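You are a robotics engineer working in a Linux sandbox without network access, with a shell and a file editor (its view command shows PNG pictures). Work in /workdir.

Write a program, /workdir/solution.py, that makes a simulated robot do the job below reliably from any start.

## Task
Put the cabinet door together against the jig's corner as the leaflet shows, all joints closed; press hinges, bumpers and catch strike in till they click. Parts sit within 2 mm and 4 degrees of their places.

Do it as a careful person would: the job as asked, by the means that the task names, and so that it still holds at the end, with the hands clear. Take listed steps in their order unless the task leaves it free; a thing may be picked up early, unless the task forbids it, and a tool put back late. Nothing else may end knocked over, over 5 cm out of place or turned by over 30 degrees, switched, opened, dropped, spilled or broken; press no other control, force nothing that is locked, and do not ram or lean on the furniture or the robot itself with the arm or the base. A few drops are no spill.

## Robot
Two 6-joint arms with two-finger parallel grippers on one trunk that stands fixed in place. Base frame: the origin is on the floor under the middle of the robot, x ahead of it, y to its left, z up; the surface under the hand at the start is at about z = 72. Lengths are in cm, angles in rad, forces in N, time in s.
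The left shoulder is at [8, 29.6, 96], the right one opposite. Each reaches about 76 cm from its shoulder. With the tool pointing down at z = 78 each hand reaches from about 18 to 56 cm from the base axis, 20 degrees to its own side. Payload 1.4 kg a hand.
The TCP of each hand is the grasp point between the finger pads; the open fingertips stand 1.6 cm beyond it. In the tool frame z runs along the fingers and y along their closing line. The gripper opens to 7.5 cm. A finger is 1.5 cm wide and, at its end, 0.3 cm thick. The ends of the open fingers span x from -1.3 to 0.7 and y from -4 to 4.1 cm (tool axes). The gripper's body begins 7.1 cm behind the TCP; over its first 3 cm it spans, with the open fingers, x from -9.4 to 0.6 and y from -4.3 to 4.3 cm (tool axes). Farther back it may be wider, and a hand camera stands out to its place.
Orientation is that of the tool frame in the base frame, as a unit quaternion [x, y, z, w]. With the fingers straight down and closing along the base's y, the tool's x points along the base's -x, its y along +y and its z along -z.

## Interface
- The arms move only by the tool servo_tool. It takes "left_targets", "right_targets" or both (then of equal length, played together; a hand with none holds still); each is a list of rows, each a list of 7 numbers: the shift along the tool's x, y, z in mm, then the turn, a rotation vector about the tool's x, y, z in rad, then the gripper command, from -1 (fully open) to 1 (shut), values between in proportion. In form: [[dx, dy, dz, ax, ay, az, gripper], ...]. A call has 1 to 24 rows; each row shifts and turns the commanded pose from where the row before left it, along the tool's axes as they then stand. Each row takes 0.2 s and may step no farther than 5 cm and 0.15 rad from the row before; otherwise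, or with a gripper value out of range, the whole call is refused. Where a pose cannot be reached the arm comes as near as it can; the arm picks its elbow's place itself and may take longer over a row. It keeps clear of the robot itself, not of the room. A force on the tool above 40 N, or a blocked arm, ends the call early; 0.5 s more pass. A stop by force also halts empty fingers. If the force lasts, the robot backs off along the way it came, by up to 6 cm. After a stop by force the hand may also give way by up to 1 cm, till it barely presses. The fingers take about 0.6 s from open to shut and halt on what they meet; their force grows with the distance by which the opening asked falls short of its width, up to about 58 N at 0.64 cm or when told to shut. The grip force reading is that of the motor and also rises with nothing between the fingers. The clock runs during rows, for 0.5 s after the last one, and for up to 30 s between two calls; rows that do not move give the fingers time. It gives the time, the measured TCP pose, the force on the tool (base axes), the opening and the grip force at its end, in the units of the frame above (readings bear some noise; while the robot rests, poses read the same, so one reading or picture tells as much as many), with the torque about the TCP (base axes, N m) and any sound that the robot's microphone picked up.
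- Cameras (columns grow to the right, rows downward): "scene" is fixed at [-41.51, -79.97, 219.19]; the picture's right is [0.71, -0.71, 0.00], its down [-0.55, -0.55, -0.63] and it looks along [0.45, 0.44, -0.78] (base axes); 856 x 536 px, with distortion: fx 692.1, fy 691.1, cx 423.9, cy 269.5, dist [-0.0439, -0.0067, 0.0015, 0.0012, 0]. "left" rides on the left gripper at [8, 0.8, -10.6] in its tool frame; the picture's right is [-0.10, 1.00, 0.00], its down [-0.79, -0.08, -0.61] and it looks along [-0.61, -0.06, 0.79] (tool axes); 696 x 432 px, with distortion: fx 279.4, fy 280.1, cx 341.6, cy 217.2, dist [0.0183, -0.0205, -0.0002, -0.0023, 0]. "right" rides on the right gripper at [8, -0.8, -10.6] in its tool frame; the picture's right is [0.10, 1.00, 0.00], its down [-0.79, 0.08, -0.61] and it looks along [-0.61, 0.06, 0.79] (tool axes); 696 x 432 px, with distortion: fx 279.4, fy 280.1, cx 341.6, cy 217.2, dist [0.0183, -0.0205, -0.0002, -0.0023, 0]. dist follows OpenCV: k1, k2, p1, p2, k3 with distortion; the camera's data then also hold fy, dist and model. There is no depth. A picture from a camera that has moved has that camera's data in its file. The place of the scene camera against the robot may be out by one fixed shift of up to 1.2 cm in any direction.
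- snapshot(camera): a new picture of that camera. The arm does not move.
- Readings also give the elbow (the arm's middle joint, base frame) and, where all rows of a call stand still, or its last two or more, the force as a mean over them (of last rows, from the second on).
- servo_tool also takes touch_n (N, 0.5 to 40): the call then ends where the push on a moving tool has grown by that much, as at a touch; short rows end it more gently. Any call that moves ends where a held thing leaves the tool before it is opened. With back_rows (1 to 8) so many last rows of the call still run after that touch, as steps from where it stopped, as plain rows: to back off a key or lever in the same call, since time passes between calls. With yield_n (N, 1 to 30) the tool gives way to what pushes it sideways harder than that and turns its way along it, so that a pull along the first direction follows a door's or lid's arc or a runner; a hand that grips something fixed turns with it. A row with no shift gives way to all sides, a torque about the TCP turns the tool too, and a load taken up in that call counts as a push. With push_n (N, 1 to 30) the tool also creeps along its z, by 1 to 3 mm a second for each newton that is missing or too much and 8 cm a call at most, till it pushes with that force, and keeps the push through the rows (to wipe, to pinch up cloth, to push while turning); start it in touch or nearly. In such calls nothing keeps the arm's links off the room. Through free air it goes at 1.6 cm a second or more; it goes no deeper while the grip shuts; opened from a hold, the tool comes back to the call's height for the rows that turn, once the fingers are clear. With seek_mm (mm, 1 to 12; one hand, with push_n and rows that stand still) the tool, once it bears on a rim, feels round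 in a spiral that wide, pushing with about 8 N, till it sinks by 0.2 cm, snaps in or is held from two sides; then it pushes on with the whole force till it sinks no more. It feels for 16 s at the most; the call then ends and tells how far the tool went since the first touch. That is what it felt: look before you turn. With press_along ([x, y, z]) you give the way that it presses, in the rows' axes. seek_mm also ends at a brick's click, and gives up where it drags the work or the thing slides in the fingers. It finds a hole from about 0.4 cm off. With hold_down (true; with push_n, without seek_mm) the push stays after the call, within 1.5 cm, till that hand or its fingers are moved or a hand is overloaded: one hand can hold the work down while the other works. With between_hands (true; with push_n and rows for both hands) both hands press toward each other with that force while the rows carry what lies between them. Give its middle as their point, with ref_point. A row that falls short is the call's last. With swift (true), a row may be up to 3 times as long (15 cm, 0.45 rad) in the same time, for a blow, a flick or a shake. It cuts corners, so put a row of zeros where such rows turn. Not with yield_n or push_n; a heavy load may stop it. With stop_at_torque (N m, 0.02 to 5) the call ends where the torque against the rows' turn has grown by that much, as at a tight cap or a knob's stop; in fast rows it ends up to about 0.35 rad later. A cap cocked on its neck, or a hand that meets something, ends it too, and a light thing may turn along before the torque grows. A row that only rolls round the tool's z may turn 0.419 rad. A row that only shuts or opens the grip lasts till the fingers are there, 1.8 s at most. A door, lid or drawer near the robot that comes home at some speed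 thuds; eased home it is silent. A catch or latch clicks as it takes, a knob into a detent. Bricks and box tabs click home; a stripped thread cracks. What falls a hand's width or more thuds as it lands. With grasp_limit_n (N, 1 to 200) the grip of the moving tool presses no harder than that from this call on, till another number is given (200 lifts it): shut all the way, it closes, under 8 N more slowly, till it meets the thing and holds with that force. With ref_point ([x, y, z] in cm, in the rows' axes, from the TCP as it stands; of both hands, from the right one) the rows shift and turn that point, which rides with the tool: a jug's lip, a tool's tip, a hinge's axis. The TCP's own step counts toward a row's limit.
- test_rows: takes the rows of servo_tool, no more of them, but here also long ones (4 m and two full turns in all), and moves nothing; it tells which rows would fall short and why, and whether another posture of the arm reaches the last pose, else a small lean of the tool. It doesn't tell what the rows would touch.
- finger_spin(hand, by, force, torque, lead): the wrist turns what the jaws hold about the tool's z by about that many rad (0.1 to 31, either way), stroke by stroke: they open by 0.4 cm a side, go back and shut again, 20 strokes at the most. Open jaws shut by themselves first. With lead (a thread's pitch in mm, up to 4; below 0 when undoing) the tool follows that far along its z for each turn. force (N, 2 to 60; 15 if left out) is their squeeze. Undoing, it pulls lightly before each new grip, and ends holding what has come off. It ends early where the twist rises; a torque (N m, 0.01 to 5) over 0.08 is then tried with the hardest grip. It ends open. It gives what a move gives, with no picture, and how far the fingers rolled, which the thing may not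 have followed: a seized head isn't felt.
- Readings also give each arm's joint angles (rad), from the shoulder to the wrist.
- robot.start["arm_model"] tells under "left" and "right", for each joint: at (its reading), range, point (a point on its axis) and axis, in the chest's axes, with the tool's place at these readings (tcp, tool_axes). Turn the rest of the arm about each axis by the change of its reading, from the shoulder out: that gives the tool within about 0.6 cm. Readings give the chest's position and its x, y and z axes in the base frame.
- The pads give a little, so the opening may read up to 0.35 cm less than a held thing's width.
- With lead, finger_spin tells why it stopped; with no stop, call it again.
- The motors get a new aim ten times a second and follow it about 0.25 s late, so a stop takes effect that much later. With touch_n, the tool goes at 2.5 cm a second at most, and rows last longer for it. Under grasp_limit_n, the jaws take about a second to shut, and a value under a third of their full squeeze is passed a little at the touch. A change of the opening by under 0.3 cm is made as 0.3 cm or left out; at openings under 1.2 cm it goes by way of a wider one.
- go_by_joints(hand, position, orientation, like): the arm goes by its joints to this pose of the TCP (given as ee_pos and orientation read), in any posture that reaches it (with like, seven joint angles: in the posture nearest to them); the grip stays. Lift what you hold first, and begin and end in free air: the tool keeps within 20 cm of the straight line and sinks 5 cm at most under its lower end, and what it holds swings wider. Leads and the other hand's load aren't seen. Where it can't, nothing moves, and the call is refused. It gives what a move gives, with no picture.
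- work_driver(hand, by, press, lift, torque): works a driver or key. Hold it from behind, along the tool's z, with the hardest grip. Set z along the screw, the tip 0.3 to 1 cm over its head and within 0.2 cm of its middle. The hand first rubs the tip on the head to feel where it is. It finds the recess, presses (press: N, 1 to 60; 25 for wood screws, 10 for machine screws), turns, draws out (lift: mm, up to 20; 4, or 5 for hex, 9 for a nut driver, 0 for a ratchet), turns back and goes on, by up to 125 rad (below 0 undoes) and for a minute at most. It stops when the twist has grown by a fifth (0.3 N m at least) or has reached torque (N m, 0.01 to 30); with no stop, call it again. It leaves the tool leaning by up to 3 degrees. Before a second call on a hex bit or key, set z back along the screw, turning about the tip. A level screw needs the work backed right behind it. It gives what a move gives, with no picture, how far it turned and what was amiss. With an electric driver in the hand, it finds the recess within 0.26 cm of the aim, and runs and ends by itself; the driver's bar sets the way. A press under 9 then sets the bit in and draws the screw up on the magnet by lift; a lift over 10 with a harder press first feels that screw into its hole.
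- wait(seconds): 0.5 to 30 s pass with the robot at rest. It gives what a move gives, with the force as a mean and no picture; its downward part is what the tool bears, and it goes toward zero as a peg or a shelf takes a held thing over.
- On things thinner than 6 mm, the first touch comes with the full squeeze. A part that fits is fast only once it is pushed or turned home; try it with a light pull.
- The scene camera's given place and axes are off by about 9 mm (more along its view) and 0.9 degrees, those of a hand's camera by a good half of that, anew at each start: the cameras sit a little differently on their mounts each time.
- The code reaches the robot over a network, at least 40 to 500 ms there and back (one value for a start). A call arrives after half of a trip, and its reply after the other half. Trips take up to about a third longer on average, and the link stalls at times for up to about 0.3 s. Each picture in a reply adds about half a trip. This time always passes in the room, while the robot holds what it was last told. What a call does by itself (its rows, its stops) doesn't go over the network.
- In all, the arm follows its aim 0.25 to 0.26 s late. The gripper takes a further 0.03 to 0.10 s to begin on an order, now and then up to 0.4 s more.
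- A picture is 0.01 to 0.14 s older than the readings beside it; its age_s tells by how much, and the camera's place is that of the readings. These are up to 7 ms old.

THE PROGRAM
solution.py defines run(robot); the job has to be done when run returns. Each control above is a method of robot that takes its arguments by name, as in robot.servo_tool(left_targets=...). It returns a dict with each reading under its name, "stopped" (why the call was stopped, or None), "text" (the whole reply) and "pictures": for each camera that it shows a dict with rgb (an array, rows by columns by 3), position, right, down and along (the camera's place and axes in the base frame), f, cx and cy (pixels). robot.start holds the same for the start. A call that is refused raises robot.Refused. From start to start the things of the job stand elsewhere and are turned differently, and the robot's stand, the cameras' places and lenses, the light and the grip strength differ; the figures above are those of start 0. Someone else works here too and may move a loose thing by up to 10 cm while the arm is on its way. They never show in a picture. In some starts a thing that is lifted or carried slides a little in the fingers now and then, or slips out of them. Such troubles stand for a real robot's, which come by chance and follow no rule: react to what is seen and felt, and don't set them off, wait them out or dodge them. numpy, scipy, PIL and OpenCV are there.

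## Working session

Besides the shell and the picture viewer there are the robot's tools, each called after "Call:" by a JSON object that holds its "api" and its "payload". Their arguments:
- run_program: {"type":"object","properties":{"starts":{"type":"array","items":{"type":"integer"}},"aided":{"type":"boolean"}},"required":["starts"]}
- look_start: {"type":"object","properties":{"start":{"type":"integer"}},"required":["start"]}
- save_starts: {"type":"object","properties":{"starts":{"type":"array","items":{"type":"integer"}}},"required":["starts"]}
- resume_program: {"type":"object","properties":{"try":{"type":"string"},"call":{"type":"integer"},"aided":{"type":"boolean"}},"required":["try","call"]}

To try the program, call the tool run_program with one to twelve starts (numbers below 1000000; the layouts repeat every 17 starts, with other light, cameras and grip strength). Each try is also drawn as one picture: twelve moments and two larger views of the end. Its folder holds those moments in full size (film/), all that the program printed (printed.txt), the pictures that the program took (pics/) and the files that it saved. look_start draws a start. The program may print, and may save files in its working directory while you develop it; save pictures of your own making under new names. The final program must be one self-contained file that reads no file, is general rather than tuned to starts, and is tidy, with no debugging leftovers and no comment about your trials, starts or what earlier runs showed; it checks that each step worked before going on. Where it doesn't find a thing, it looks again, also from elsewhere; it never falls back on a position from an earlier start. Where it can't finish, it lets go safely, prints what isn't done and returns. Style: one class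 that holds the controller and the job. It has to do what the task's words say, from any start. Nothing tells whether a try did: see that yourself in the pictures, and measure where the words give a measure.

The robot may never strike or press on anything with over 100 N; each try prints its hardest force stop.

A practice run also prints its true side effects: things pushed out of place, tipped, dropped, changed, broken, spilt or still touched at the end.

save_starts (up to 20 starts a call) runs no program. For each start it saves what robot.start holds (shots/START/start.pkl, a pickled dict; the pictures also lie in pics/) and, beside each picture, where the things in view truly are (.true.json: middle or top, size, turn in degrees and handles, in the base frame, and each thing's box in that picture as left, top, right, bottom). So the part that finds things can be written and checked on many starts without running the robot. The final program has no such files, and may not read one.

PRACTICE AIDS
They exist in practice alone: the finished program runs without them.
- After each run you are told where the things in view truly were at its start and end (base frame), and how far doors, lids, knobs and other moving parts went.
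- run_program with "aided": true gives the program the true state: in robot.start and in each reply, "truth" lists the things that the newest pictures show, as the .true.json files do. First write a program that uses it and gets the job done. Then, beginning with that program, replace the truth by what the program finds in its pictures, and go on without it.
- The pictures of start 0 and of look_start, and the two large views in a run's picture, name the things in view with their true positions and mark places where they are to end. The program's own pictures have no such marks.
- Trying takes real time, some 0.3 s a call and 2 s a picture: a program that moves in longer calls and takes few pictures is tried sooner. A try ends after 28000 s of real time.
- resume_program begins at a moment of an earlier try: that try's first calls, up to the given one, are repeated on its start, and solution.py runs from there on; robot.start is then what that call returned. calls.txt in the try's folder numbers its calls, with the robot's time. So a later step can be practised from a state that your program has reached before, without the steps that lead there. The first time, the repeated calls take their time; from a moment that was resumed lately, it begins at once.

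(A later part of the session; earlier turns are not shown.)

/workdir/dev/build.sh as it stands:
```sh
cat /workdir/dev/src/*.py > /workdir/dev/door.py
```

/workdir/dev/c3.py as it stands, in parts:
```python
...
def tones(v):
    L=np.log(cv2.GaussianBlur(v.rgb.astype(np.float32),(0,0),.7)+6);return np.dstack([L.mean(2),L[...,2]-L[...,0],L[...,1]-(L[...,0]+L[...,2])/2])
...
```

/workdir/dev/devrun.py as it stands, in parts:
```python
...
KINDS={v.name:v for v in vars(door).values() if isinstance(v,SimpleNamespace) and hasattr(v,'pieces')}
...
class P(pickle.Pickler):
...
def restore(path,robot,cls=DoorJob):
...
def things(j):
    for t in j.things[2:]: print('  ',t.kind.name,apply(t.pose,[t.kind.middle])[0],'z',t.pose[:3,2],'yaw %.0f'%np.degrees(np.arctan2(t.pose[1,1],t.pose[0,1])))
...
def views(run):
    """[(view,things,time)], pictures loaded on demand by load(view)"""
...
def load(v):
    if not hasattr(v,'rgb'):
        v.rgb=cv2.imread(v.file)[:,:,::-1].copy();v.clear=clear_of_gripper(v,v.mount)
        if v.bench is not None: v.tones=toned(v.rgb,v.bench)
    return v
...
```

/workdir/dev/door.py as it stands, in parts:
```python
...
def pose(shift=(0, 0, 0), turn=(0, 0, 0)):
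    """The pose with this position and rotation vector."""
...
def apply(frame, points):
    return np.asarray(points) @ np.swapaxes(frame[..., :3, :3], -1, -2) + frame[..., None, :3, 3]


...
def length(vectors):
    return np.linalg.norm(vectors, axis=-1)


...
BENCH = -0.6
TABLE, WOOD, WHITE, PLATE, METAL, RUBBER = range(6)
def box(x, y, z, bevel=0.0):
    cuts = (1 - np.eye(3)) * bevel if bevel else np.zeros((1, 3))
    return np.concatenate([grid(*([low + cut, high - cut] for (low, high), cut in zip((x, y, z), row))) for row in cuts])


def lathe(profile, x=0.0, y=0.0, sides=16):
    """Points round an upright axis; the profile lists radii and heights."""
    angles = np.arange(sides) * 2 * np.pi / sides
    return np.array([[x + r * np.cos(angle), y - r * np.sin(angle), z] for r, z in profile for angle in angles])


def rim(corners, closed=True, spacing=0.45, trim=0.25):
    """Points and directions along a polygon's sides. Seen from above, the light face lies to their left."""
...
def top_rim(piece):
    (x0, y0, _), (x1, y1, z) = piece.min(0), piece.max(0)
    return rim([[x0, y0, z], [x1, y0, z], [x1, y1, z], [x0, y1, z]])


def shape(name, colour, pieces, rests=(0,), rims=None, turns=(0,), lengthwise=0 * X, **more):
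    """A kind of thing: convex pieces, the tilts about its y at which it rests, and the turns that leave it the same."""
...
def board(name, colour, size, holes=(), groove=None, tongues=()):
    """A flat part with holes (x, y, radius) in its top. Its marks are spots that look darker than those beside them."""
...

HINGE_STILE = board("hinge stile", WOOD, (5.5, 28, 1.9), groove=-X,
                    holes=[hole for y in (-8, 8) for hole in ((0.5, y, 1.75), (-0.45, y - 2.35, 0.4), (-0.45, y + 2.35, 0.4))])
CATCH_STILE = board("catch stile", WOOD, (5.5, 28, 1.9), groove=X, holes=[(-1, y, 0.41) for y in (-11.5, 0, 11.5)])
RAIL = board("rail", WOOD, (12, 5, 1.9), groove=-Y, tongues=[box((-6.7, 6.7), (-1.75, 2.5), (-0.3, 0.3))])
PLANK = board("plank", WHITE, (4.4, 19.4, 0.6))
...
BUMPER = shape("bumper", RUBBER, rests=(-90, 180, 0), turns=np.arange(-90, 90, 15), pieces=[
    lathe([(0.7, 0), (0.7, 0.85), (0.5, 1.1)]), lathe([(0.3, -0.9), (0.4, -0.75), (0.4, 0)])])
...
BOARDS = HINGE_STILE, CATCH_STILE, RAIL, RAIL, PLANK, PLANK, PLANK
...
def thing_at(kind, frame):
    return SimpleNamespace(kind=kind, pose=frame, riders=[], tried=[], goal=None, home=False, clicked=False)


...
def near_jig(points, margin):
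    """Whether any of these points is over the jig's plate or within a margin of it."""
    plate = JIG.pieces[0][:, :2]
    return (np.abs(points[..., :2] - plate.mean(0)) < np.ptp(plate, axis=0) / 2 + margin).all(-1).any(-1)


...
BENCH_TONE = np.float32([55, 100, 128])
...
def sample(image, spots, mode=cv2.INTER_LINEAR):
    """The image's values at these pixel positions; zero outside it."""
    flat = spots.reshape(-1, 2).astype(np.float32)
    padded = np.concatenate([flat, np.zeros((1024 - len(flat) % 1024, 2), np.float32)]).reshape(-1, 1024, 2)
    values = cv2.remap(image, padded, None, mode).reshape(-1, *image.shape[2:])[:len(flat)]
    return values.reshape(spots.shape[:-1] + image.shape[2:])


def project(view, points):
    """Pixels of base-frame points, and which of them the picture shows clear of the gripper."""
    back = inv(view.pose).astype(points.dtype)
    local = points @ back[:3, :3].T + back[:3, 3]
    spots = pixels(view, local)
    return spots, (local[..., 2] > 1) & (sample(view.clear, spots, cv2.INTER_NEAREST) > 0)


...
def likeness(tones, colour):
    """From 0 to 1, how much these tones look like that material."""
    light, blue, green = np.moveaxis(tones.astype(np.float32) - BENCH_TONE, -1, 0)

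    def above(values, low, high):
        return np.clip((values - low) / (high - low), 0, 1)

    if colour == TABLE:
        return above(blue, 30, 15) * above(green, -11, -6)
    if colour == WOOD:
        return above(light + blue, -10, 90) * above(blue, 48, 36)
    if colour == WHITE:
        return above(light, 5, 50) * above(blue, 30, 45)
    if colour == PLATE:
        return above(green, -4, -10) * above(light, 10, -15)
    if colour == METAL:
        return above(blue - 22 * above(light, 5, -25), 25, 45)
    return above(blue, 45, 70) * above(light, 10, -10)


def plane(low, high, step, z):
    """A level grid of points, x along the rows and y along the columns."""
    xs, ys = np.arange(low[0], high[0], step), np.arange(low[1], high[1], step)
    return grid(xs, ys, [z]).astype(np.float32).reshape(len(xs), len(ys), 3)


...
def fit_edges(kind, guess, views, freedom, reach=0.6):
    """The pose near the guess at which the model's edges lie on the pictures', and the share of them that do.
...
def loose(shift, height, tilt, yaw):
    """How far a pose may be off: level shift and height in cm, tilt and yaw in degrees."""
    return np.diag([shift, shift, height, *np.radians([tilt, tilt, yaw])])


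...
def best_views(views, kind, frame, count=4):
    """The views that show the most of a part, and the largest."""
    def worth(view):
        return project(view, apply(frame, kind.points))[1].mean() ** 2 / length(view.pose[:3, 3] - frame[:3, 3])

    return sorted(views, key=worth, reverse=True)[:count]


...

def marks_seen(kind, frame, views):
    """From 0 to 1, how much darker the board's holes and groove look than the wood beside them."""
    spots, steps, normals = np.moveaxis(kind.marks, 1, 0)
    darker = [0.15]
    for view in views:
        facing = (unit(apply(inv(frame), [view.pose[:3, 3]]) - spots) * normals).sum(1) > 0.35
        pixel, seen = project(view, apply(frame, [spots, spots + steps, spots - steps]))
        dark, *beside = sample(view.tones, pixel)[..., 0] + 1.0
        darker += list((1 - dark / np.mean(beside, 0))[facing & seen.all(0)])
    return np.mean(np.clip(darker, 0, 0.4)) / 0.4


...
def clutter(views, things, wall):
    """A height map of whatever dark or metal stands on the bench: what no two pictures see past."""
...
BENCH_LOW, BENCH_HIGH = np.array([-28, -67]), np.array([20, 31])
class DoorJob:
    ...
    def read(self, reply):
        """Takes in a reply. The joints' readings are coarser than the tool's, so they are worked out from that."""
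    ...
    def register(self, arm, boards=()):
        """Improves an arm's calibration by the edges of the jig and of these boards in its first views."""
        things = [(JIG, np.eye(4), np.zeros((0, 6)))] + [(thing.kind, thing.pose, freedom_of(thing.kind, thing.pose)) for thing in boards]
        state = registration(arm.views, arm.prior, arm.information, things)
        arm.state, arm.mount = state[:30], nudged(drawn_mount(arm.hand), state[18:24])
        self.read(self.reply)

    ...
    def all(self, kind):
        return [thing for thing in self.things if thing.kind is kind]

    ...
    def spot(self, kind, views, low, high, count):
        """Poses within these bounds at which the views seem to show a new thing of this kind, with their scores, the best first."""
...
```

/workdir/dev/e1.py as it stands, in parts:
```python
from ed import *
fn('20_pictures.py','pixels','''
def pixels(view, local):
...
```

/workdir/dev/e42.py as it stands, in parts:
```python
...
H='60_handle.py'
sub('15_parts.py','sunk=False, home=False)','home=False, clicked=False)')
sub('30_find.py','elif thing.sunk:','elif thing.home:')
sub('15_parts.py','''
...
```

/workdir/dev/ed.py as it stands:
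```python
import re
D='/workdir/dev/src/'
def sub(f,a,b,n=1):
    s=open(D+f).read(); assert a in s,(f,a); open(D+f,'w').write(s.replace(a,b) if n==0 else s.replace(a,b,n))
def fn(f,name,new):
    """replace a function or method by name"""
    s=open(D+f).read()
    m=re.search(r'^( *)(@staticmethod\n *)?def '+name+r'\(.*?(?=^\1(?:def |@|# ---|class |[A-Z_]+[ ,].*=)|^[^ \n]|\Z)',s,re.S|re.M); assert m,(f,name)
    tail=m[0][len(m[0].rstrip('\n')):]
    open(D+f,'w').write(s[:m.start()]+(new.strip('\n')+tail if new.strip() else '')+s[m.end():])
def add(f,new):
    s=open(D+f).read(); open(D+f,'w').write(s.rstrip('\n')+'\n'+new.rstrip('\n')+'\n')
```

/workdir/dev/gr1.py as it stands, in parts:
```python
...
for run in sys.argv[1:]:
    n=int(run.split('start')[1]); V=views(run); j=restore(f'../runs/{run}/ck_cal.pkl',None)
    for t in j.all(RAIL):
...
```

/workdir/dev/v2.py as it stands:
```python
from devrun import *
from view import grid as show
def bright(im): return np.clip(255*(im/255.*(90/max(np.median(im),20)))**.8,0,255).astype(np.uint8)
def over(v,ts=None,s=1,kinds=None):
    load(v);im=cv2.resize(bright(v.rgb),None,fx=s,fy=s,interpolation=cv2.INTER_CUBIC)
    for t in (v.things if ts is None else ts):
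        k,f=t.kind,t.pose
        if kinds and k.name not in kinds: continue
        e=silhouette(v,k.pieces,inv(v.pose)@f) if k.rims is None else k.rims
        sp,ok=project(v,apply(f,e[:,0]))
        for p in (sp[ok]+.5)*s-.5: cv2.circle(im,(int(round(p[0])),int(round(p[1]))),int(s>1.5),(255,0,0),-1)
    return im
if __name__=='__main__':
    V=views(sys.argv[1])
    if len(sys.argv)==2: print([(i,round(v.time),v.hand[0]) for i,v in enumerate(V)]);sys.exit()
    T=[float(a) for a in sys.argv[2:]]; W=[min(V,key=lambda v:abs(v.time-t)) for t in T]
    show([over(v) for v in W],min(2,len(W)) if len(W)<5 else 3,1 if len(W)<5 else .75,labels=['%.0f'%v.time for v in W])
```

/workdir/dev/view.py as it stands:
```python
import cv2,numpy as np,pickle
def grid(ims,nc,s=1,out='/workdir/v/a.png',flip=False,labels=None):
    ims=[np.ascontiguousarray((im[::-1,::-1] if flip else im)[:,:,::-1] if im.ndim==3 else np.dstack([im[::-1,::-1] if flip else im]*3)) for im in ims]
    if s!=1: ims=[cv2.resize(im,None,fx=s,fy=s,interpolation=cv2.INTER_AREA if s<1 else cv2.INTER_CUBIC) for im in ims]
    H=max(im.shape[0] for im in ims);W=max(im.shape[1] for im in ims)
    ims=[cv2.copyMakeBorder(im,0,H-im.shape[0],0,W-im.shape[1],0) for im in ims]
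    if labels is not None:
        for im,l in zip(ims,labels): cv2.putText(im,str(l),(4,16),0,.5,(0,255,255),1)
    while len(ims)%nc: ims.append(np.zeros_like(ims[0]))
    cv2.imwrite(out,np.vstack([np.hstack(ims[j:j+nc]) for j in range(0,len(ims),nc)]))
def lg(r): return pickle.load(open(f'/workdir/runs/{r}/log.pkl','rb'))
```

View /workdir/v/a.png

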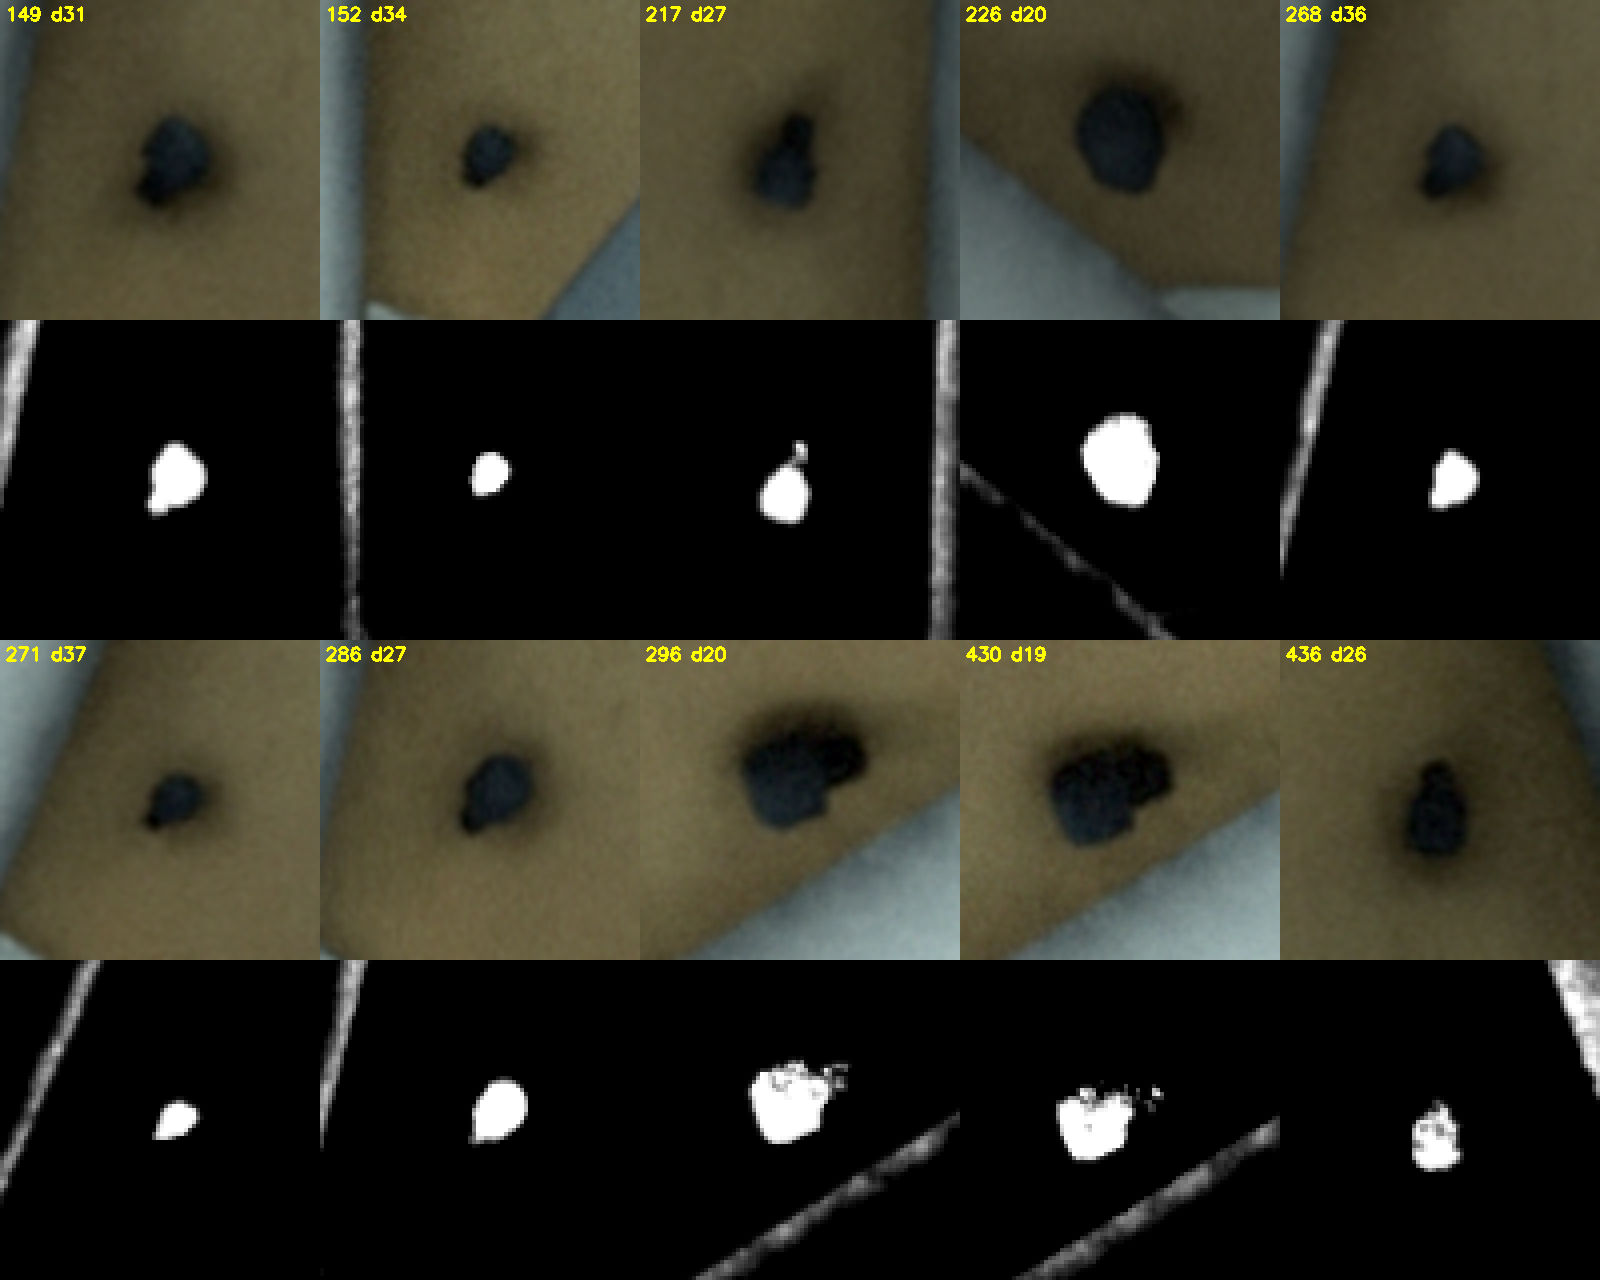

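```bash
cd /workdir/dev; cat > z2.py <<'E'
from v2 import *
V=views('041_start70');P=np.array([17.4,-39.5,.1])
for t in (296,217,436):
    v=load(min(V,key=lambda v:abs(v.time-t)));sp=project(v,P[None])[0][0].round().astype(int)
    print(t,'bench',v.bench)
    sl=np.s_[sp[1]-24:sp[1]+10:2,sp[0]-16:sp[0]+24:2] if t==296 else np.s_[sp[1]-16:sp[1]+14:2,sp[0]-10:sp[0]+12:2]
    T=v.tones[sl].astype(int)-BENCH_TONE.astype(int)
    for a,b in zip(T[...,0],T[...,1]): print(' '.join('%3d'%x for x in a),' | ',' '.join('%3d'%x for x in b))
v=load(V[30])
pts=plane([-25,-29],[-18,-5],.5,0)
for v in (V[29],V[30],V[28],V[27]):
    load(v);sp,ok=project(v,pts)
    if ok.any(): print(np.percentile(sample(v.tones,sp[ok]).astype(int)-BENCH_TONE,[2,20,50,80,98],axis=0).T)
E
python3 z2.py
```

```text
296 bench [ 4.33 -0.44  0.16]
 -5  -5  -9 -12 -18 -21 -24 -26 -26 -26 -28 -26 -27 -26 -20 -16 -15 -12 -12 -11  |  -10  -6 -11  -9 -12 -14 -18 -18 -16 -17 -23 -20 -21 -18 -11 -11 -11  -7 -11  -7
 -8 -11 -17 -23 -27 -31 -33 -33 -35 -37 -34 -33 -35 -32 -29 -23 -18 -17 -15 -15  |  -11 -10 -16 -23 -19 -28 -24 -27 -34 -29 -22 -20 -24 -21 -19 -13  -5  -8  -8  -9
-12 -18 -26 -28 -34 -36 -36 -36 -39 -41 -39 -40 -41 -37 -34 -30 -23 -20 -20 -19  |  -11 -15 -27 -21 -23 -24 -24 -15 -20 -27 -24 -20 -18 -21 -22 -20  -7  -8 -13 -19
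-16 -23 -31 -34 -38 -40 -39 -42 -45 -46 -43 -44 -45 -41 -40 -35 -29 -26 -23 -20  |  -11 -16 -29 -17 -26 -20  -6  -3  -4 -22 -21  -6  -4 -19 -21 -27 -20 -18 -16 -17
-22 -28 -35 -38 -40 -43 -45 -49 -47 -47 -47 -48 -47 -48 -47 -43 -34 -26 -24 -19  |  -13 -20 -28 -11   5  12  14  27  28   4   1  16  22  -2   3 -27 -25 -19 -15 -13
-26 -32 -39 -43 -48 -48 -48 -49 -48 -48 -49 -50 -50 -50 -50 -48 -35 -24 -24 -20  |  -16 -11  -4  10  19  53  54  66  68  33  31  46  54  56  48 -11 -20 -10 -17 -16
-26 -37 -44 -47 -46 -46 -47 -47 -44 -47 -48 -50 -50 -50 -48 -50 -40 -27 -22 -17  |   -9 -13  15  76  64  71  65  67  58  54  46  64  47  41  35  28 -14 -16 -16 -13
-30 -42 -46 -46 -45 -46 -45 -45 -44 -45 -48 -50 -50 -50 -50 -49 -40 -21 -15 -14  |  -10   6  50  73  68  73  66  69  71  68  85  60  51  53  38  33 -11  -5  -7 -11
-26 -39 -46 -45 -44 -43 -45 -45 -44 -44 -45 -48 -47 -47 -50 -47 -35 -18 -12 -11  |   -2  31  82  96  81  61  65  93  81  68  72  76  50  51  31   6  -9  -7  -8  -9
-21 -33 -41 -41 -43 -42 -41 -40 -41 -42 -43 -46 -49 -49 -45 -36 -25 -16 -14 -11  |    2  28  67  96  98  88  69  71  83  76  67  73  50  16  -9  -6 -11 -11 -14 -12
-17 -28 -36 -39 -41 -40 -39 -41 -42 -42 -41 -45 -42 -34 -24 -19 -15 -14 -14 -12  |   -1  19  63  92  88  81  78  89  84  85  78  42  -3 -11  -6  -6  -6  -9 -14 -10
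-13 -22 -33 -36 -36 -38 -37 -40 -40 -40 -42 -35 -21 -17 -14 -11 -12 -14 -13 -14  |   -5   8  49  81  78  84  84  91  80  94  80  26   1  -8 -14 -11  -7 -13 -11 -10
-12 -18 -30 -35 -35 -36 -39 -39 -38 -38 -41 -32 -14 -12 -11 -10 -10 -12 -13 -16  |   -4   2  34  81  83  92  90  87  85  86  80  23  -2  -9 -10 -10  -6 -11 -11 -15
-12 -14 -26 -34 -34 -35 -36 -38 -38 -41 -42 -33 -15 -13 -12 -13 -11 -11 -14 -15  |   -7  -1  22  63  88  92  89  88  80  72  58  12  -1 -10 -10 -13  -6  -7  -9 -11
 -9 -13 -17 -28 -34 -37 -39 -38 -37 -35 -29 -24 -15 -12 -13 -12 -12 -12 -13 -13  |   -9  -9   7  39  75  88  92  77  48  27  11  -9  -9  -8  -7  -7  -6  -7  -5  -5
-10 -13 -12 -18 -25 -31 -34 -29 -22 -19 -16 -17 -16 -15 -13 -14 -14 -11 -10  -9  |  -10 -10   1  16  35  46  43  25   4  -2  -4 -10 -12 -10  -6  -7  -8  -5   5  17
 -8 -10 -11 -10 -11 -16 -18 -12 -15 -14 -13 -16 -17 -18 -15 -16 -16 -12  -5  -4  |   -7 -10  -7   4   7   7   5   5  -6  -8  -7 -14 -12 -14  -8  -6  -3  11  28  42
217 bench [ 4.33 -0.44  0.16]
 -6 -10 -11 -13 -19 -22 -25 -23 -24 -17 -15  |   -8 -10  -6  -6 -11 -10 -17 -19 -17  -5  -8
 -9 -12 -15 -19 -23 -26 -26 -25 -25 -21 -16  |   -8  -9  -7  -7  -8 -17 -16 -14 -18 -12  -8
-15 -17 -21 -28 -35 -34 -29 -28 -22 -23 -18  |  -11 -13 -14 -11 -14 -11  -9 -15 -10 -18  -8
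-16 -22 -27 -38 -46 -45 -41 -31 -23 -22 -18  |  -12 -13 -15 -11  10  33   7 -10  -5 -15 -13
-24 -29 -34 -46 -49 -46 -45 -30 -24 -20 -15  |  -15 -18 -12  -6  38  79  37   0 -15 -12  -7
-29 -34 -39 -47 -48 -46 -44 -28 -23 -20 -19  |  -12 -16 -15   3  46  59  38   4 -15 -14 -15
-34 -36 -42 -47 -48 -47 -42 -27 -21 -18 -20  |   -6  -4  16  51  54  48  24  -4 -13 -14 -20
-36 -42 -45 -44 -44 -47 -40 -26 -21 -18 -16  |    4  25  61  82  75  59  20   0 -10 -12 -10
-39 -43 -42 -40 -43 -43 -39 -26 -19 -15 -13  |   17  65  79  83  93  81  29   4  -4  -5  -6
-41 -42 -40 -38 -40 -42 -41 -32 -23 -17 -14  |   43  81  80  85  90  90  55   1 -10  -9  -7
-43 -42 -40 -40 -39 -42 -44 -32 -18 -17 -14  |   61  86  88  94  86  92  60   8  -7 -13 -10
-41 -40 -36 -37 -36 -38 -40 -26 -17 -17 -16  |   59  87  83  89  89  78  48   3  -5 -10 -13
-36 -37 -35 -35 -35 -38 -38 -23 -18 -15 -13  |   46  81  90  95  85  74  31  -1 -11  -8  -7
-27 -29 -30 -31 -35 -37 -31 -20 -17 -16 -12  |   18  39  58  66  73  51  13   0 -11 -12  -9
-21 -22 -21 -25 -28 -28 -20 -15 -15 -13 -12  |   -1   6  17  19  25  12   0  -1  -8  -9 -10
436 bench [ 4.33 -0.44  0.16]
-15 -16 -18 -19 -23 -25 -28 -29 -29 -30 -30  |  -11 -10  -9 -12 -12 -15 -15 -19 -11 -14 -17
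-18 -17 -18 -24 -25 -27 -30 -31 -31 -31 -31  |  -13  -9  -5 -21 -13 -20 -20 -20 -15 -23 -22
-17 -21 -22 -24 -26 -28 -28 -32 -33 -33 -31  |   -8 -11 -10 -13  -5 -15 -16 -26 -27 -28 -24
-20 -22 -23 -27 -36 -41 -37 -33 -36 -36 -33  |  -11 -10  -6  -5  -6 -24 -17 -12 -30 -38 -27
-23 -24 -30 -41 -48 -50 -46 -37 -37 -33 -34  |  -13 -11 -20 -24  -3  24  -8 -12 -28 -18 -24
-27 -29 -32 -46 -47 -47 -47 -42 -37 -37 -35  |  -23 -21 -12 -13  41  45  22 -10 -14 -27 -37
-28 -31 -34 -45 -49 -46 -45 -44 -40 -37 -35  |  -15 -20  -4   1  44  54  43  -8 -14 -25 -27
-32 -35 -39 -48 -48 -48 -49 -47 -42 -37 -36  |  -24 -18   5  31  64  62  68  13   3 -27 -36
-32 -39 -45 -48 -47 -48 -48 -48 -44 -37 -33  |  -15 -15  39  75  70  68  69  48  22  -6 -19
-31 -39 -46 -46 -46 -45 -46 -48 -48 -38 -34  |   -5  13  68  55  72  57  71  69  16  -5 -27
-34 -41 -47 -47 -47 -47 -46 -47 -47 -37 -32  |  -11   9  71  82  81  63  68  66  12  -4 -17
-36 -44 -49 -45 -49 -47 -46 -45 -44 -36 -30  |  -15   9  57  64  75  84  86  55  35 -12 -13
-37 -44 -48 -45 -46 -46 -46 -48 -45 -35 -32  |  -20   8  71  78  81  76  84  74  42  -4 -13
-35 -43 -44 -45 -45 -43 -46 -46 -44 -34 -32  |  -13  -5  51  71  84  84  79  64  21   0 -15
-34 -40 -43 -48 -48 -46 -45 -45 -38 -34 -33  |  -15 -14  14  49  65  50  54  16  -3 -18 -21
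[[-27.  -24.  -22.  -20.  -17.7]
 [  4.   12.   16.   21.   27. ]
 [-20.  -18.  -16.  -15.  -12. ]]
[[-24.26 -22.   -20.   -18.   -16.  ]
 [ 13.48  19.4   23.5   26.    28.26]
 [-20.   -18.   -17.   -15.   -13.  ]]
[[-27.   -25.   -23.   -18.    10.12]
 [  1.     6.    12.    21.2   45.  ]
 [-17.   -16.   -15.   -14.   -12.  ]]
[[ 30.9  46.8  65.5  77.4  89.1]
 [ 56.   58.   59.   60.   60. ]
 [-11.  -11.  -10.  -10.  -10. ]]
```

```bash
cd /workdir/dev; cp door.py door_old.py; cat > e44.py <<'E'
from ed import *
sub('20_pictures.py','''    return above(blue, 45, 70) * above(light, 10, -10)''','''    return above(blue + 25 * above(light, -39, -48), 45, 70) * above(light, 10, -10)''')
E
python3 e44.py; sh build.sh; cat > bu1.py <<'E'
from devrun import *
import door,re
new=door.likeness
def old(t,c):
    if c!=RUBBER: return new(t,c)
    light, blue, green = np.moveaxis(t.astype(np.float32) - BENCH_TONE, -1, 0)
    return np.clip((blue-45)/25,0,1)*np.clip((light-10)/-20,0,1)
L=pickle.load(open('lay.pkl','rb'))
for run in sys.argv[1:]:
    n=int(run.split('start')[1]); V=views(run)
    f=f'../runs/{run}/ck_cal.pkl'; j=restore(f if os.path.exists(f) else f.replace('cal','x'),None); j.step=None
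    j.things=[t for t in j.things if t.kind is not BUMPER]
    sets=[[load(v) for v in V[26:33]]]
    if n==70: sets+=[[load(v) for v in V[i:i+2]] for i in (37,46,63)]
    for r in L[n%17]:
        if r[0]!='bumper': continue
        for vs in sets:
            if len(vs)==2 and r[1][0]<0: continue
            out=''
            for lk in (old,new):
                door.likeness=lk
                fr,s=j.spot(BUMPER,vs,r[1][:2]-3,r[1][:2]+3,1)[0]
                out+=' | %.2f off %s z %.0f yawerr %4.0f'%(s,(apply(fr,[BUMPER.middle])[0]-r[1])[:2],fr[2,2],(np.degrees(np.arctan2(fr[1,2],fr[0,2]))-r[2]+360)%360-180)
            print(run,r[1][:2],len(vs),out,flush=True)
E
python3 bu1.py 041_start70 041_start75 041_start76 041_start77 041_start78 041_start79 041_start80 041_start81 041_start83 040_start51 040_start52 040_start54 040_start55 040_start56 040_start57 040_start63 040_start65 040_start67
```

```text
041_start70 [ -6.45 -27.15] 7  | 0.95 off [-0.44 -0.12] z 0 yawerr    2 | 1.06 off [-0.43 -0.11] z 0 yawerr    2
041_start70 [ 17.55 -39.45] 7  | 0.41 off [-0.13  0.1 ] z 0 yawerr  -13 | 0.48 off [-0.13  0.1 ] z 0 yawerr  -13
041_start70 [ 17.55 -39.45] 2  | 0.53 off [-0.07 -0.03] z 0 yawerr  -18 | 0.60 off [-0.1  -0.03] z 0 yawerr  -16
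041_start70 [ 17.55 -39.45] 2  | 0.48 off [-0.3   0.22] z 0 yawerr    4 | 0.59 off [-0.34  0.21] z 0 yawerr   10
041_start70 [ 17.55 -39.45] 2  | 0.35 off [-0.66 -0.2 ] z 0 yawerr   87 | 0.63 off [-0.28  0.02] z 0 yawerr    5
041_start75 [-12.65 -58.05] 7  | 0.69 off [-0.35 -0.09] z 0 yawerr    3 | 0.79 off [-0.35 -0.09] z 0 yawerr    3
041_start75 [ 13.95 -45.35] 7  | 0.60 off [-0.39 -0.06] z 0 yawerr    4 | 0.64 off [-0.44 -0.06] z 0 yawerr    3
041_start76 [ -0.95 -46.15] 7  | 0.54 off [-0.47 -0.03] z 0 yawerr   -3 | 0.62 off [-0.47 -0.03] z 0 yawerr   -3
041_start76 [ 12.85 -40.95] 7  | 0.57 off [-0.14 -0.17] z 0 yawerr  -15 | 0.65 off [-0.14 -0.18] z 0 yawerr  -15
041_start77 [ -3.65 -11.05] 7  | 1.35 off [-0.44 -0.18] z 0 yawerr    0 | 1.29 off [-0.44 -0.18] z 0 yawerr    0
041_start77 [ 16.75 -44.05] 7  | 0.53 off [-0.41 -0.15] z 0 yawerr   -5 | 0.77 off [-0.42 -0.16] z 0 yawerr   -6
041_start78 [ -7.55 -25.35] 7  | 0.97 off [-0.47 -0.12] z 0 yawerr    2 | 1.07 off [-0.47 -0.11] z 0 yawerr    2
041_start78 [  3.45 -55.95] 7  | 0.48 off [-0.37  0.07] z 0 yawerr    2 | 0.61 off [-0.37  0.07] z 0 yawerr    1
041_start79 [ -0.65 -13.05] 7  | 1.25 off [-0.48 -0.24] z 0 yawerr    4 | 1.16 off [-0.48 -0.24] z 0 yawerr    4
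041_start79 [ 15.45 -53.65] 7  | 0.72 off [-0.42 -0.  ] z 0 yawerr   -1 | 0.78 off [-0.42 -0.  ] z 0 yawerr   -1
041_start80 [ -0.95 -54.15] 7  | 0.64 off [-0.37 -0.09] z 0 yawerr    0 | 0.69 off [-0.37 -0.09] z 0 yawerr    0
041_start80 [ -0.85 -33.05] 7  | 0.89 off [-0.43 -0.22] z 0 yawerr   99 | 0.98 off [-0.43 -0.22] z 0 yawerr   98
041_start81 [  4.95 -57.65] 7  | 0.75 off [-0.41 -0.13] z 0 yawerr    4 | 0.84 off [-0.41 -0.13] z 0 yawerr    4
041_start81 [  9.05 -42.25] 7  | 0.51 off [-0.51 -0.16] z 0 yawerr    0 | 0.67 off [-0.49 -0.16] z 0 yawerr    1
041_start83 [-16.95 -16.85] 7  | 1.23 off [-0.48 -0.27] z 0 yawerr   -1 | 1.24 off [-0.49 -0.27] z 0 yawerr   -3
041_start83 [  2.65 -35.75] 7  | 0.64 off [-0.39 -0.16] z 0 yawerr    4 | 0.66 off [-0.39 -0.16] z 0 yawerr    4
040_start51 [ -0.05 -37.05] 7  | 0.43 off [-0.43 -0.07] z 0 yawerr   12 | 0.51 off [-0.43 -0.07] z 0 yawerr   13
040_start51 [  0.85 -50.05] 7  | 0.66 off [-0.61 -0.28] z -1 yawerr  132 | 0.70 off [-0.27 -0.12] z 0 yawerr   -1
040_start52 [ -6.85 -63.55] 7  | 0.55 off [-0.54 -0.21] z 0 yawerr   -7 | 0.80 off [-0.54 -0.21] z 0 yawerr   -7
040_start52 [ -5.05 -17.55] 7  | 1.24 off [-0.45 -0.26] z 0 yawerr   -6 | 1.09 off [-0.46 -0.25] z 0 yawerr   -5
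040_start54 [-13.75 -21.95] 7  | 1.04 off [-0.44 -0.28] z 0 yawerr   -3 | 1.03 off [-0.43 -0.29] z 0 yawerr   -3
040_start54 [ -1.95 -54.75] 7  | 0.68 off [-0.3   0.07] z 0 yawerr   -2 | 0.75 off [-0.3   0.09] z 0 yawerr   -3
040_start55 [-16.55 -22.85] 7  | 1.04 off [-0.37  0.  ] z 0 yawerr   -5 | 1.06 off [-0.36 -0.01] z 0 yawerr   -5
040_start55 [ 17.05 -38.35] 7  | 0.54 off [-0.57  0.02] z -1 yawerr  -40 | 0.63 off [-0.57  0.02] z -1 yawerr  -40
040_start56 [ -5.85 -16.75] 7  | 1.32 off [-0.5  -0.24] z 0 yawerr   -3 | 1.17 off [-0.5  -0.24] z 0 yawerr   -3
040_start56 [  0.65 -44.85] 7  | 0.74 off [-0.48 -0.1 ] z 0 yawerr   -1 | 0.82 off [-0.47 -0.11] z 0 yawerr   -0
040_start57 [  0.15 -51.75] 7  | 0.64 off [-0.32 -0.12] z 0 yawerr    5 | 0.70 off [-0.32 -0.12] z 0 yawerr    5
040_start57 [ 12.15 -35.85] 7  | 0.36 off [-0.36 -0.1 ] z 0 yawerr   -0 | 0.39 off [-0.36 -0.09] z 0 yawerr   -0
040_start63 [ -0.95 -54.15] 7  | 0.65 off [-0.35 -0.11] z 0 yawerr   -0 | 0.71 off [-0.35 -0.11] z 0 yawerr   -0
040_start63 [ -0.85 -33.05] 7  | 0.88 off [-0.42 -0.12] z 0 yawerr   97 | 1.01 off [-0.41 -0.12] z 0 yawerr   96
040_start65 [-12.95 -13.95] 7  | 1.14 off [-0.51 -0.2 ] z 0 yawerr   -3 | 1.15 off [-0.51 -0.2 ] z 0 yawerr   -3
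040_start65 [ -2.35 -18.35] 7  | 1.19 off [-0.48 -0.19] z 0 yawerr   -0 | 1.20 off [-0.48 -0.19] z 0 yawerr   -0
040_start67 [-17.05 -60.65] 7  | 0.72 off [-0.37 -0.08] z 0 yawerr    6 | 0.83 off [-0.37 -0.08] z 0 yawerr    6
040_start67 [ -2.45 -42.35] 7  | 0.50 off [-0.31 -0.22] z 0 yawerr   -4 | 0.60 off [-0.31 -0.22] z 0 yawerr   -5
```

```bash
cd /workdir/dev; cat > e45.py <<'E'
from ed import *
fn('15_parts.py','board','''def board(name, colour, size, holes=(), tongue=None):
    """A flat part with holes (x, y, radius) in its top.

    Its marks tell which way round it lies: they are spots in its holes, or where its groove cuts into its tongue.
    """
    half = np.array(size) / 2
    pieces = [box(*np.column_stack([-half, half]))]
    rims = [top_rim(pieces[0])] + [rim(lathe([(r, half[2])], x, y, 24 if r > 1 else 8)) for x, y, r in holes]
    marks = [[x + np.sign(x) * (r - 0.4), y, half[2]] for x, y, r in holes]
    if tongue is not None:
        pieces.append(tongue)
        marks += [[end * (half[0] + 0.38), 0.35 - half[1], tongue[:, 2].max()] for end in (-1, 1)]
    return shape(name, colour, pieces, rims=np.concatenate(rims), turns=(0,) if marks else (0, 180), half=half,
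                 marks=np.array(marks), lengthwise=np.eye(3)[half.argmax()])
''')
sub('15_parts.py','''(5.5, 28, 1.9), groove=-X,
''','''(5.5, 28, 1.9),
''')
sub('15_parts.py','groove=X, ','')
sub('15_parts.py','groove=-Y, tongues=[box((-6.7, 6.7), (-1.75, 2.5), (-0.3, 0.3))])','tongue=box((-6.7, 6.7), (-1.75, 2.5), (-0.3, 0.3)))')
fn('30_find.py','marks_seen','''def marks_seen(kind, frame, views):
    """From -1 to 1, how much darker the board's marks look than their mirror images across its long axis."""
    spots, contrasts = apply(frame, [kind.marks, kind.marks * (2 * (kind.lengthwise + Z) - 1)]), [0]
    for view in views:
        pixel, seen = project(view, spots)
        dark, light = sample(view.tones, pixel)[..., 0] + 1.0
        contrasts += list(((light - dark) / (light + dark))[seen.all(0)])
    return np.mean(np.clip(4 * np.array(contrasts), -1, 1))
''')
E
python3 e45.py; sh build.sh; cat > gr2.py <<'E'
from devrun import *
import door,door_old
L=pickle.load(open('lay.pkl','rb'))
for run in sys.argv[1:]:
    n=int(run.split('start')[1]); V=views(run)
    j=restore(f'../runs/{run}/ck_cal.pkl',None); j.step=None
    # views as they were before the boards improved the calibration
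    sv=[]
    for a in j.arms:
        DoorJob.read=lambda *a:None; j.register(a); sv+=a.views
    known=j.things; j.things=known[:2]; j.clutter[:]=BENCH; out=run
    for kind in BOARDS[:4]:
        f,s=j.spot(kind,sv,BENCH_LOW,BENCH_HIGH,3)[0]; j.things.append(thing_at(kind,f))
        tr=min((r for r in L[n%17] if r[0]==kind.name),key=lambda r:length(r[1][:2]-f[:2,3]))
        yaw=np.degrees(np.arctan2(f[1,0],f[0,0]))
        out+=' | %s %.2f m %.2f d %.1f dy %4.0f'%(kind.name[0],s,marks_seen(kind,f,best_views(sv,kind,f,6)),length(tr[1][:2]-f[:2,3]),(yaw-tr[2]-90+180)%360-180)
    print(out,flush=True)
E
(python3 gr2.py 041_start75 041_start76 041_start77 041_start78 041_start79 041_start80 041_start81 041_start83 > o1.txt 2>&1 &  python3 gr2.py 040_start51 040_start52 040_start54 040_start55 040_start56 040_start57 040_start63 040_start65 040_start67 > o2.txt 2>&1; wait); cat o1.txt o2.txt
```

```text
041_start75 | h 0.82 m 0.83 d 0.4 dy   -0 | c 0.91 m 0.92 d 0.5 dy   -1 | r 0.72 m 0.82 d 0.3 dy   -0 | r 0.52 m 0.50 d 0.5 dy   -0
041_start76 | h 0.86 m 0.94 d 0.4 dy   -0 | c 0.93 m 0.93 d 0.4 dy    0 | r 0.88 m 0.75 d 0.4 dy   -0 | r 0.74 m 0.80 d 0.7 dy   -1
041_start77 | h 0.93 m 0.90 d 0.4 dy   -0 | c 0.90 m 0.82 d 0.3 dy    0 | r 0.80 m 0.81 d 0.4 dy   -0 | r 0.35 m 0.45 d 0.9 dy   -0
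041_start78 | h 0.81 m 0.79 d 0.3 dy   -1 | c 0.72 m 0.64 d 0.3 dy   -0 | r 0.80 m 0.71 d 0.3 dy   -1 | r 0.62 m 0.75 d 0.7 dy   -1
041_start79 | h 0.78 m 0.83 d 0.5 dy    0 | c 0.85 m 0.92 d 0.4 dy    0 | r 0.83 m 0.65 d 0.4 dy   -0 | r 0.58 m 0.66 d 0.6 dy   -1
041_start80 | h 0.64 m 0.75 d 0.3 dy    0 | c 0.79 m 0.87 d 0.4 dy   -0 | r 0.71 m 0.46 d 0.3 dy   -0 | r 0.40 m 0.33 d 0.5 dy    0
041_start81 | h 0.81 m 0.80 d 0.3 dy   -0 | c 0.73 m 0.74 d 0.4 dy   -0 | r 0.89 m 0.75 d 0.3 dy   -1 | r 0.66 m 0.75 d 0.6 dy   -1
041_start83 | h 0.84 m 0.89 d 0.5 dy   -1 | c 0.90 m 0.87 d 0.3 dy   -0 | r 0.90 m 0.71 d 0.4 dy   -1 | r 0.37 m 0.72 d 5.4 dy -180
040_start51 | h 0.74 m 0.76 d 0.4 dy    0 | c 0.84 m 0.91 d 0.4 dy   -1 | r 0.82 m 0.82 d 0.4 dy   -1 | r 0.62 m 0.81 d 0.7 dy   -1
040_start52 | h 0.47 m 0.71 d 0.3 dy   -1 | c 0.68 m 0.65 d 0.4 dy   -1 | r 0.64 m 0.51 d 0.3 dy   -0 | r 0.45 m 0.47 d 0.6 dy    0
040_start54 | h 0.67 m 0.75 d 0.3 dy   -0 | c 0.76 m 0.72 d 0.3 dy    0 | r 0.67 m 0.61 d 0.3 dy   -1 | r 0.46 m 0.63 d 0.6 dy   -1
040_start55 | h 0.68 m 0.78 d 0.3 dy   -0 | c 0.79 m 0.70 d 0.5 dy   -0 | r 0.66 m 0.68 d 0.3 dy   -1 | r 0.45 m 0.68 d 0.5 dy    1
040_start56 | h 0.77 m 0.95 d 0.4 dy   -0 | c 0.83 m 0.90 d 0.4 dy   -0 | r 0.86 m 0.78 d 0.4 dy   -1 | r 0.48 m 0.13 d 0.6 dy -180
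040_start57 | h 0.87 m 0.95 d 0.4 dy   -0 | c 0.93 m 0.91 d 0.5 dy   -0 | r 0.83 m 0.86 d 0.4 dy   -1 | r 0.53 m 0.53 d 0.6 dy    0
040_start63 | h 0.67 m 0.76 d 0.3 dy    0 | c 0.82 m 0.84 d 0.4 dy   -0 | r 0.77 m 0.62 d 0.3 dy   -0 | r 0.39 m 0.29 d 0.5 dy    0
040_start65 | h 0.78 m 0.83 d 0.4 dy   -0 | c 0.67 m 0.80 d 0.4 dy   -1 | r 0.69 m 0.57 d 0.4 dy   -1 | r 0.39 m 0.26 d 1.0 dy   -0
040_start67 | h 0.85 m 0.89 d 0.3 dy   -0 | c 0.76 m 0.68 d 0.3 dy    0 | r 0.75 m 0.62 d 0.3 dy   -1 | r 0.35 m 0.39 d 0.8 dy   -0
```

```bash
cd /workdir/dev; cat > gr3.py <<'E'
from devrun import *
import re
for run in sys.argv[1:]:
    V=views(run);lines=open(f'../runs/{run}/printed.txt').read().split('\n');out={}
    for i,l in enumerate(lines):
        m=re.match(r'\[(\d+)\]\s+fit (rail|hinge stile|catch stile) ([\d.]+)',l)
        if not m or float(m[3])<.58 or 'in hand' in lines[i+1]: continue
        t=int(m[1]);p=np.array(l.rsplit('[',1)[1].strip(' ]').split(),float);k=KINDS[m[2]]
        vs=[v for v in V if abs(v.time-t)<.6]
        if not vs: continue
        v=load(vs[-1]);th=min((o for o in v.things if o.kind is k),key=lambda o:length(o.pose[:3,3]-p))
        if th.home: continue
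        f,s=fit_edges(k,pose(p-th.pose[:3,3])@th.pose,[v],loose(.3,0,0,3))
        out.setdefault(m[2][0],[]).append('%d%s:%.2f'%(t,'j' if near_jig(p[None],0) else '',marks_seen(k,f,[v])))
        del v.rgb,v.tones
    print(run);[print('  ',k,' '.join(x)) for k,x in out.items()]
E
(python3 gr3.py 041_start75 041_start76 041_start77 041_start78 041_start79 041_start80 041_start81 041_start83 > o1.txt 2>&1 &  python3 gr3.py 040_start51 040_start52 040_start54 040_start55 040_start56 040_start57 040_start63 040_start65 040_start67 > o2.txt 2>&1; wait); cat o1.txt o2.txt | cut -c1-260
```

```text
041_start75
   h 239:0.80 242:0.80 277j:0.80 303j:0.86 326j:0.67 349j:0.80
   r 364:0.48 367:0.32 403j:0.32 425j:0.50 449j:-0.01 774:-0.13 777:-0.40 820j:-0.28 855j:0.02 892j:-0.50 914j:-0.01 924j:-0.38 959j:-0.36 994j:-0.50 1017j:-0.04 1028j:-0.40 1050j:0.53 1053j:0.40
041_start76
   h 358:0.80 362:0.80 403j:0.80 429j:0.67 456j:0.67 478j:0.67
   r 493:0.39 497:0.35 538j:0.35 561j:0.50 594j:0.01 984:0.16 988:0.45 1034:0.48 1038:0.32 1081:0.49 1085:0.36 1121j:0.38 1146j:0.67 1174j:0.14 1195j:0.13
   c 1207:0.75 1211:0.50 1247j:0.50 1273j:0.75 1297j:0.50
041_start77
   h 360:0.83 365:0.83 406j:0.83 435j:0.67 462j:0.67 488j:0.67
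   r 504:0.43 508:0.36 552j:0.36 576j:0.50 610j:0.04 1095:0.19 1100:0.47 1156:0.65 1161:0.44 1212j:0.42 1241j:0.67 1278j:-0.22 1303j:0.50
   c 1315:0.67 1320:0.67 1355j:0.67 1384j:0.50 1426j:0.67
041_start78
   h 301:0.80 305:0.80 346j:0.80 369j:0.67 392j:0.67 413j:0.67
   r 426:0.01 459:-0.38 463:-0.34 513:-0.56 517:-0.46 547j:-0.39 568j:-0.50 591j:0.00
041_start79
   h 370:0.83 373:0.83 412j:0.83 435j:0.67 459j:0.67 479j:0.67
   r 493:0.41 497:0.31 526j:0.35 547j:0.50 569j:-0.01 987:0.15 991:0.40 1038:0.67 1042:0.48 1080j:0.57 1103j:0.67 1133j:0.09 1157j:0.22
   c 1167:0.67 1171:0.67 1204j:0.67 1227j:0.50 1248j:0.50
041_start80
   h 257:0.83 260:0.80 295j:0.80 320j:0.67 347j:0.67 366j:0.67
   r 383:0.44 387:0.44 428:0.42 432:0.34 464j:0.37 483j:0.50 506j:-0.04 812:0.40 816:0.36 856j:0.35 878j:0.67 904j:-0.04 928j:0.17
   c 938:0.67 942:0.67 979j:0.67 1000j:0.50 1024j:0.67
041_start81
   h 244:0.80 247:0.80 278j:0.80 299j:0.67 322j:0.67 340j:0.67
   r 353:0.39 356:0.32 387j:0.35 405j:0.50 430j:-0.02 757:0.10 760:0.42 805:0.47 809:0.37 844j:0.36 864j:0.67 886j:-0.04 908j:0.50
   c 918:0.67 922:0.67 954j:0.67 975j:0.50 998j:0.50
041_start83
   h 276:0.83 279:0.83 319j:0.83 339j:0.67 361j:0.67 384j:0.67
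   r 399:0.34 402:0.35 431j:0.33 454j:0.50 477j:0.00 856:0.07 860:0.34 899j:0.36 921j:0.67 951j:-0.00 974j:0.14
   c 985:0.67 990:0.67 1028j:0.67 1052j:0.50 1075j:0.50
040_start51
   h 236:0.83 279j:0.83 302j:0.67 324j:0.67 346j:0.67
   r 359:0.36 392j:0.37 412j:0.50 441j:0.02 768:0.45 825:0.19 862j:0.39 883j:0.67 914j:-0.03 934j:0.17
   c 1056:0.67 1086j:0.67 1152j:0.67
040_start52
040_start54
   h 298:0.80 339j:0.80 371j:0.85 399j:0.50 423j:0.80
   r 438:0.34 475j:0.34 496j:0.40 520j:-0.06
040_start55
   h 508:0.80 542j:0.83 576j:0.86 599j:0.67 620j:0.80
   r 634:0.30 663j:0.36 682j:0.50 706j:-0.10 1083:0.39 1129j:0.34 1200j:0.18 1223j:0.05
   c 1237:0.67 1272j:0.67 1300j:0.75 1325j:0.50
040_start56
   h 274:0.83 305j:0.80 325j:0.67 351j:0.67 370j:0.67
   r 383:0.35 413j:0.41 438j:0.50 460j:0.02 773:0.35 806j:0.32 828j:0.67 856j:-0.13 877j:0.07
   c 887:0.50 920j:0.50 950j:0.50 974j:0.50
040_start57
   h 419:0.80 459j:0.80 487j:0.86 512j:0.67 537j:0.80
   r 551:0.35 591j:0.33 614j:0.50 640j:0.00 1028:0.13 1079j:0.30 1115j:0.46 1170j:-0.18 1183j:0.18
   c 1199:0.67 1233j:0.67 1264j:0.67 1290j:0.67
040_start63
   h 265:0.83 305j:0.83 326j:0.67 347j:0.67 364j:0.67
   r 379:0.42 422:0.32 454j:0.35 473j:0.50 495j:-0.01 816:0.33 854j:0.34 875j:0.67 900j:-0.16 920j:0.09
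   c 929:0.67 964j:0.67 987j:0.50 1015j:0.67
040_start65
   h 338:-0.11
040_start67
   h 373:0.83 419j:0.83 445j:0.67 470j:0.75 496j:0.67
   r 511:0.33 546j:0.38 569j:0.50 596j:0.01 952:0.47 1007:0.34 1050j:0.34 1078j:0.67 1104j:0.07 1127j:0.26
   c 1138:0.67 1173j:0.67 1201j:0.50
```

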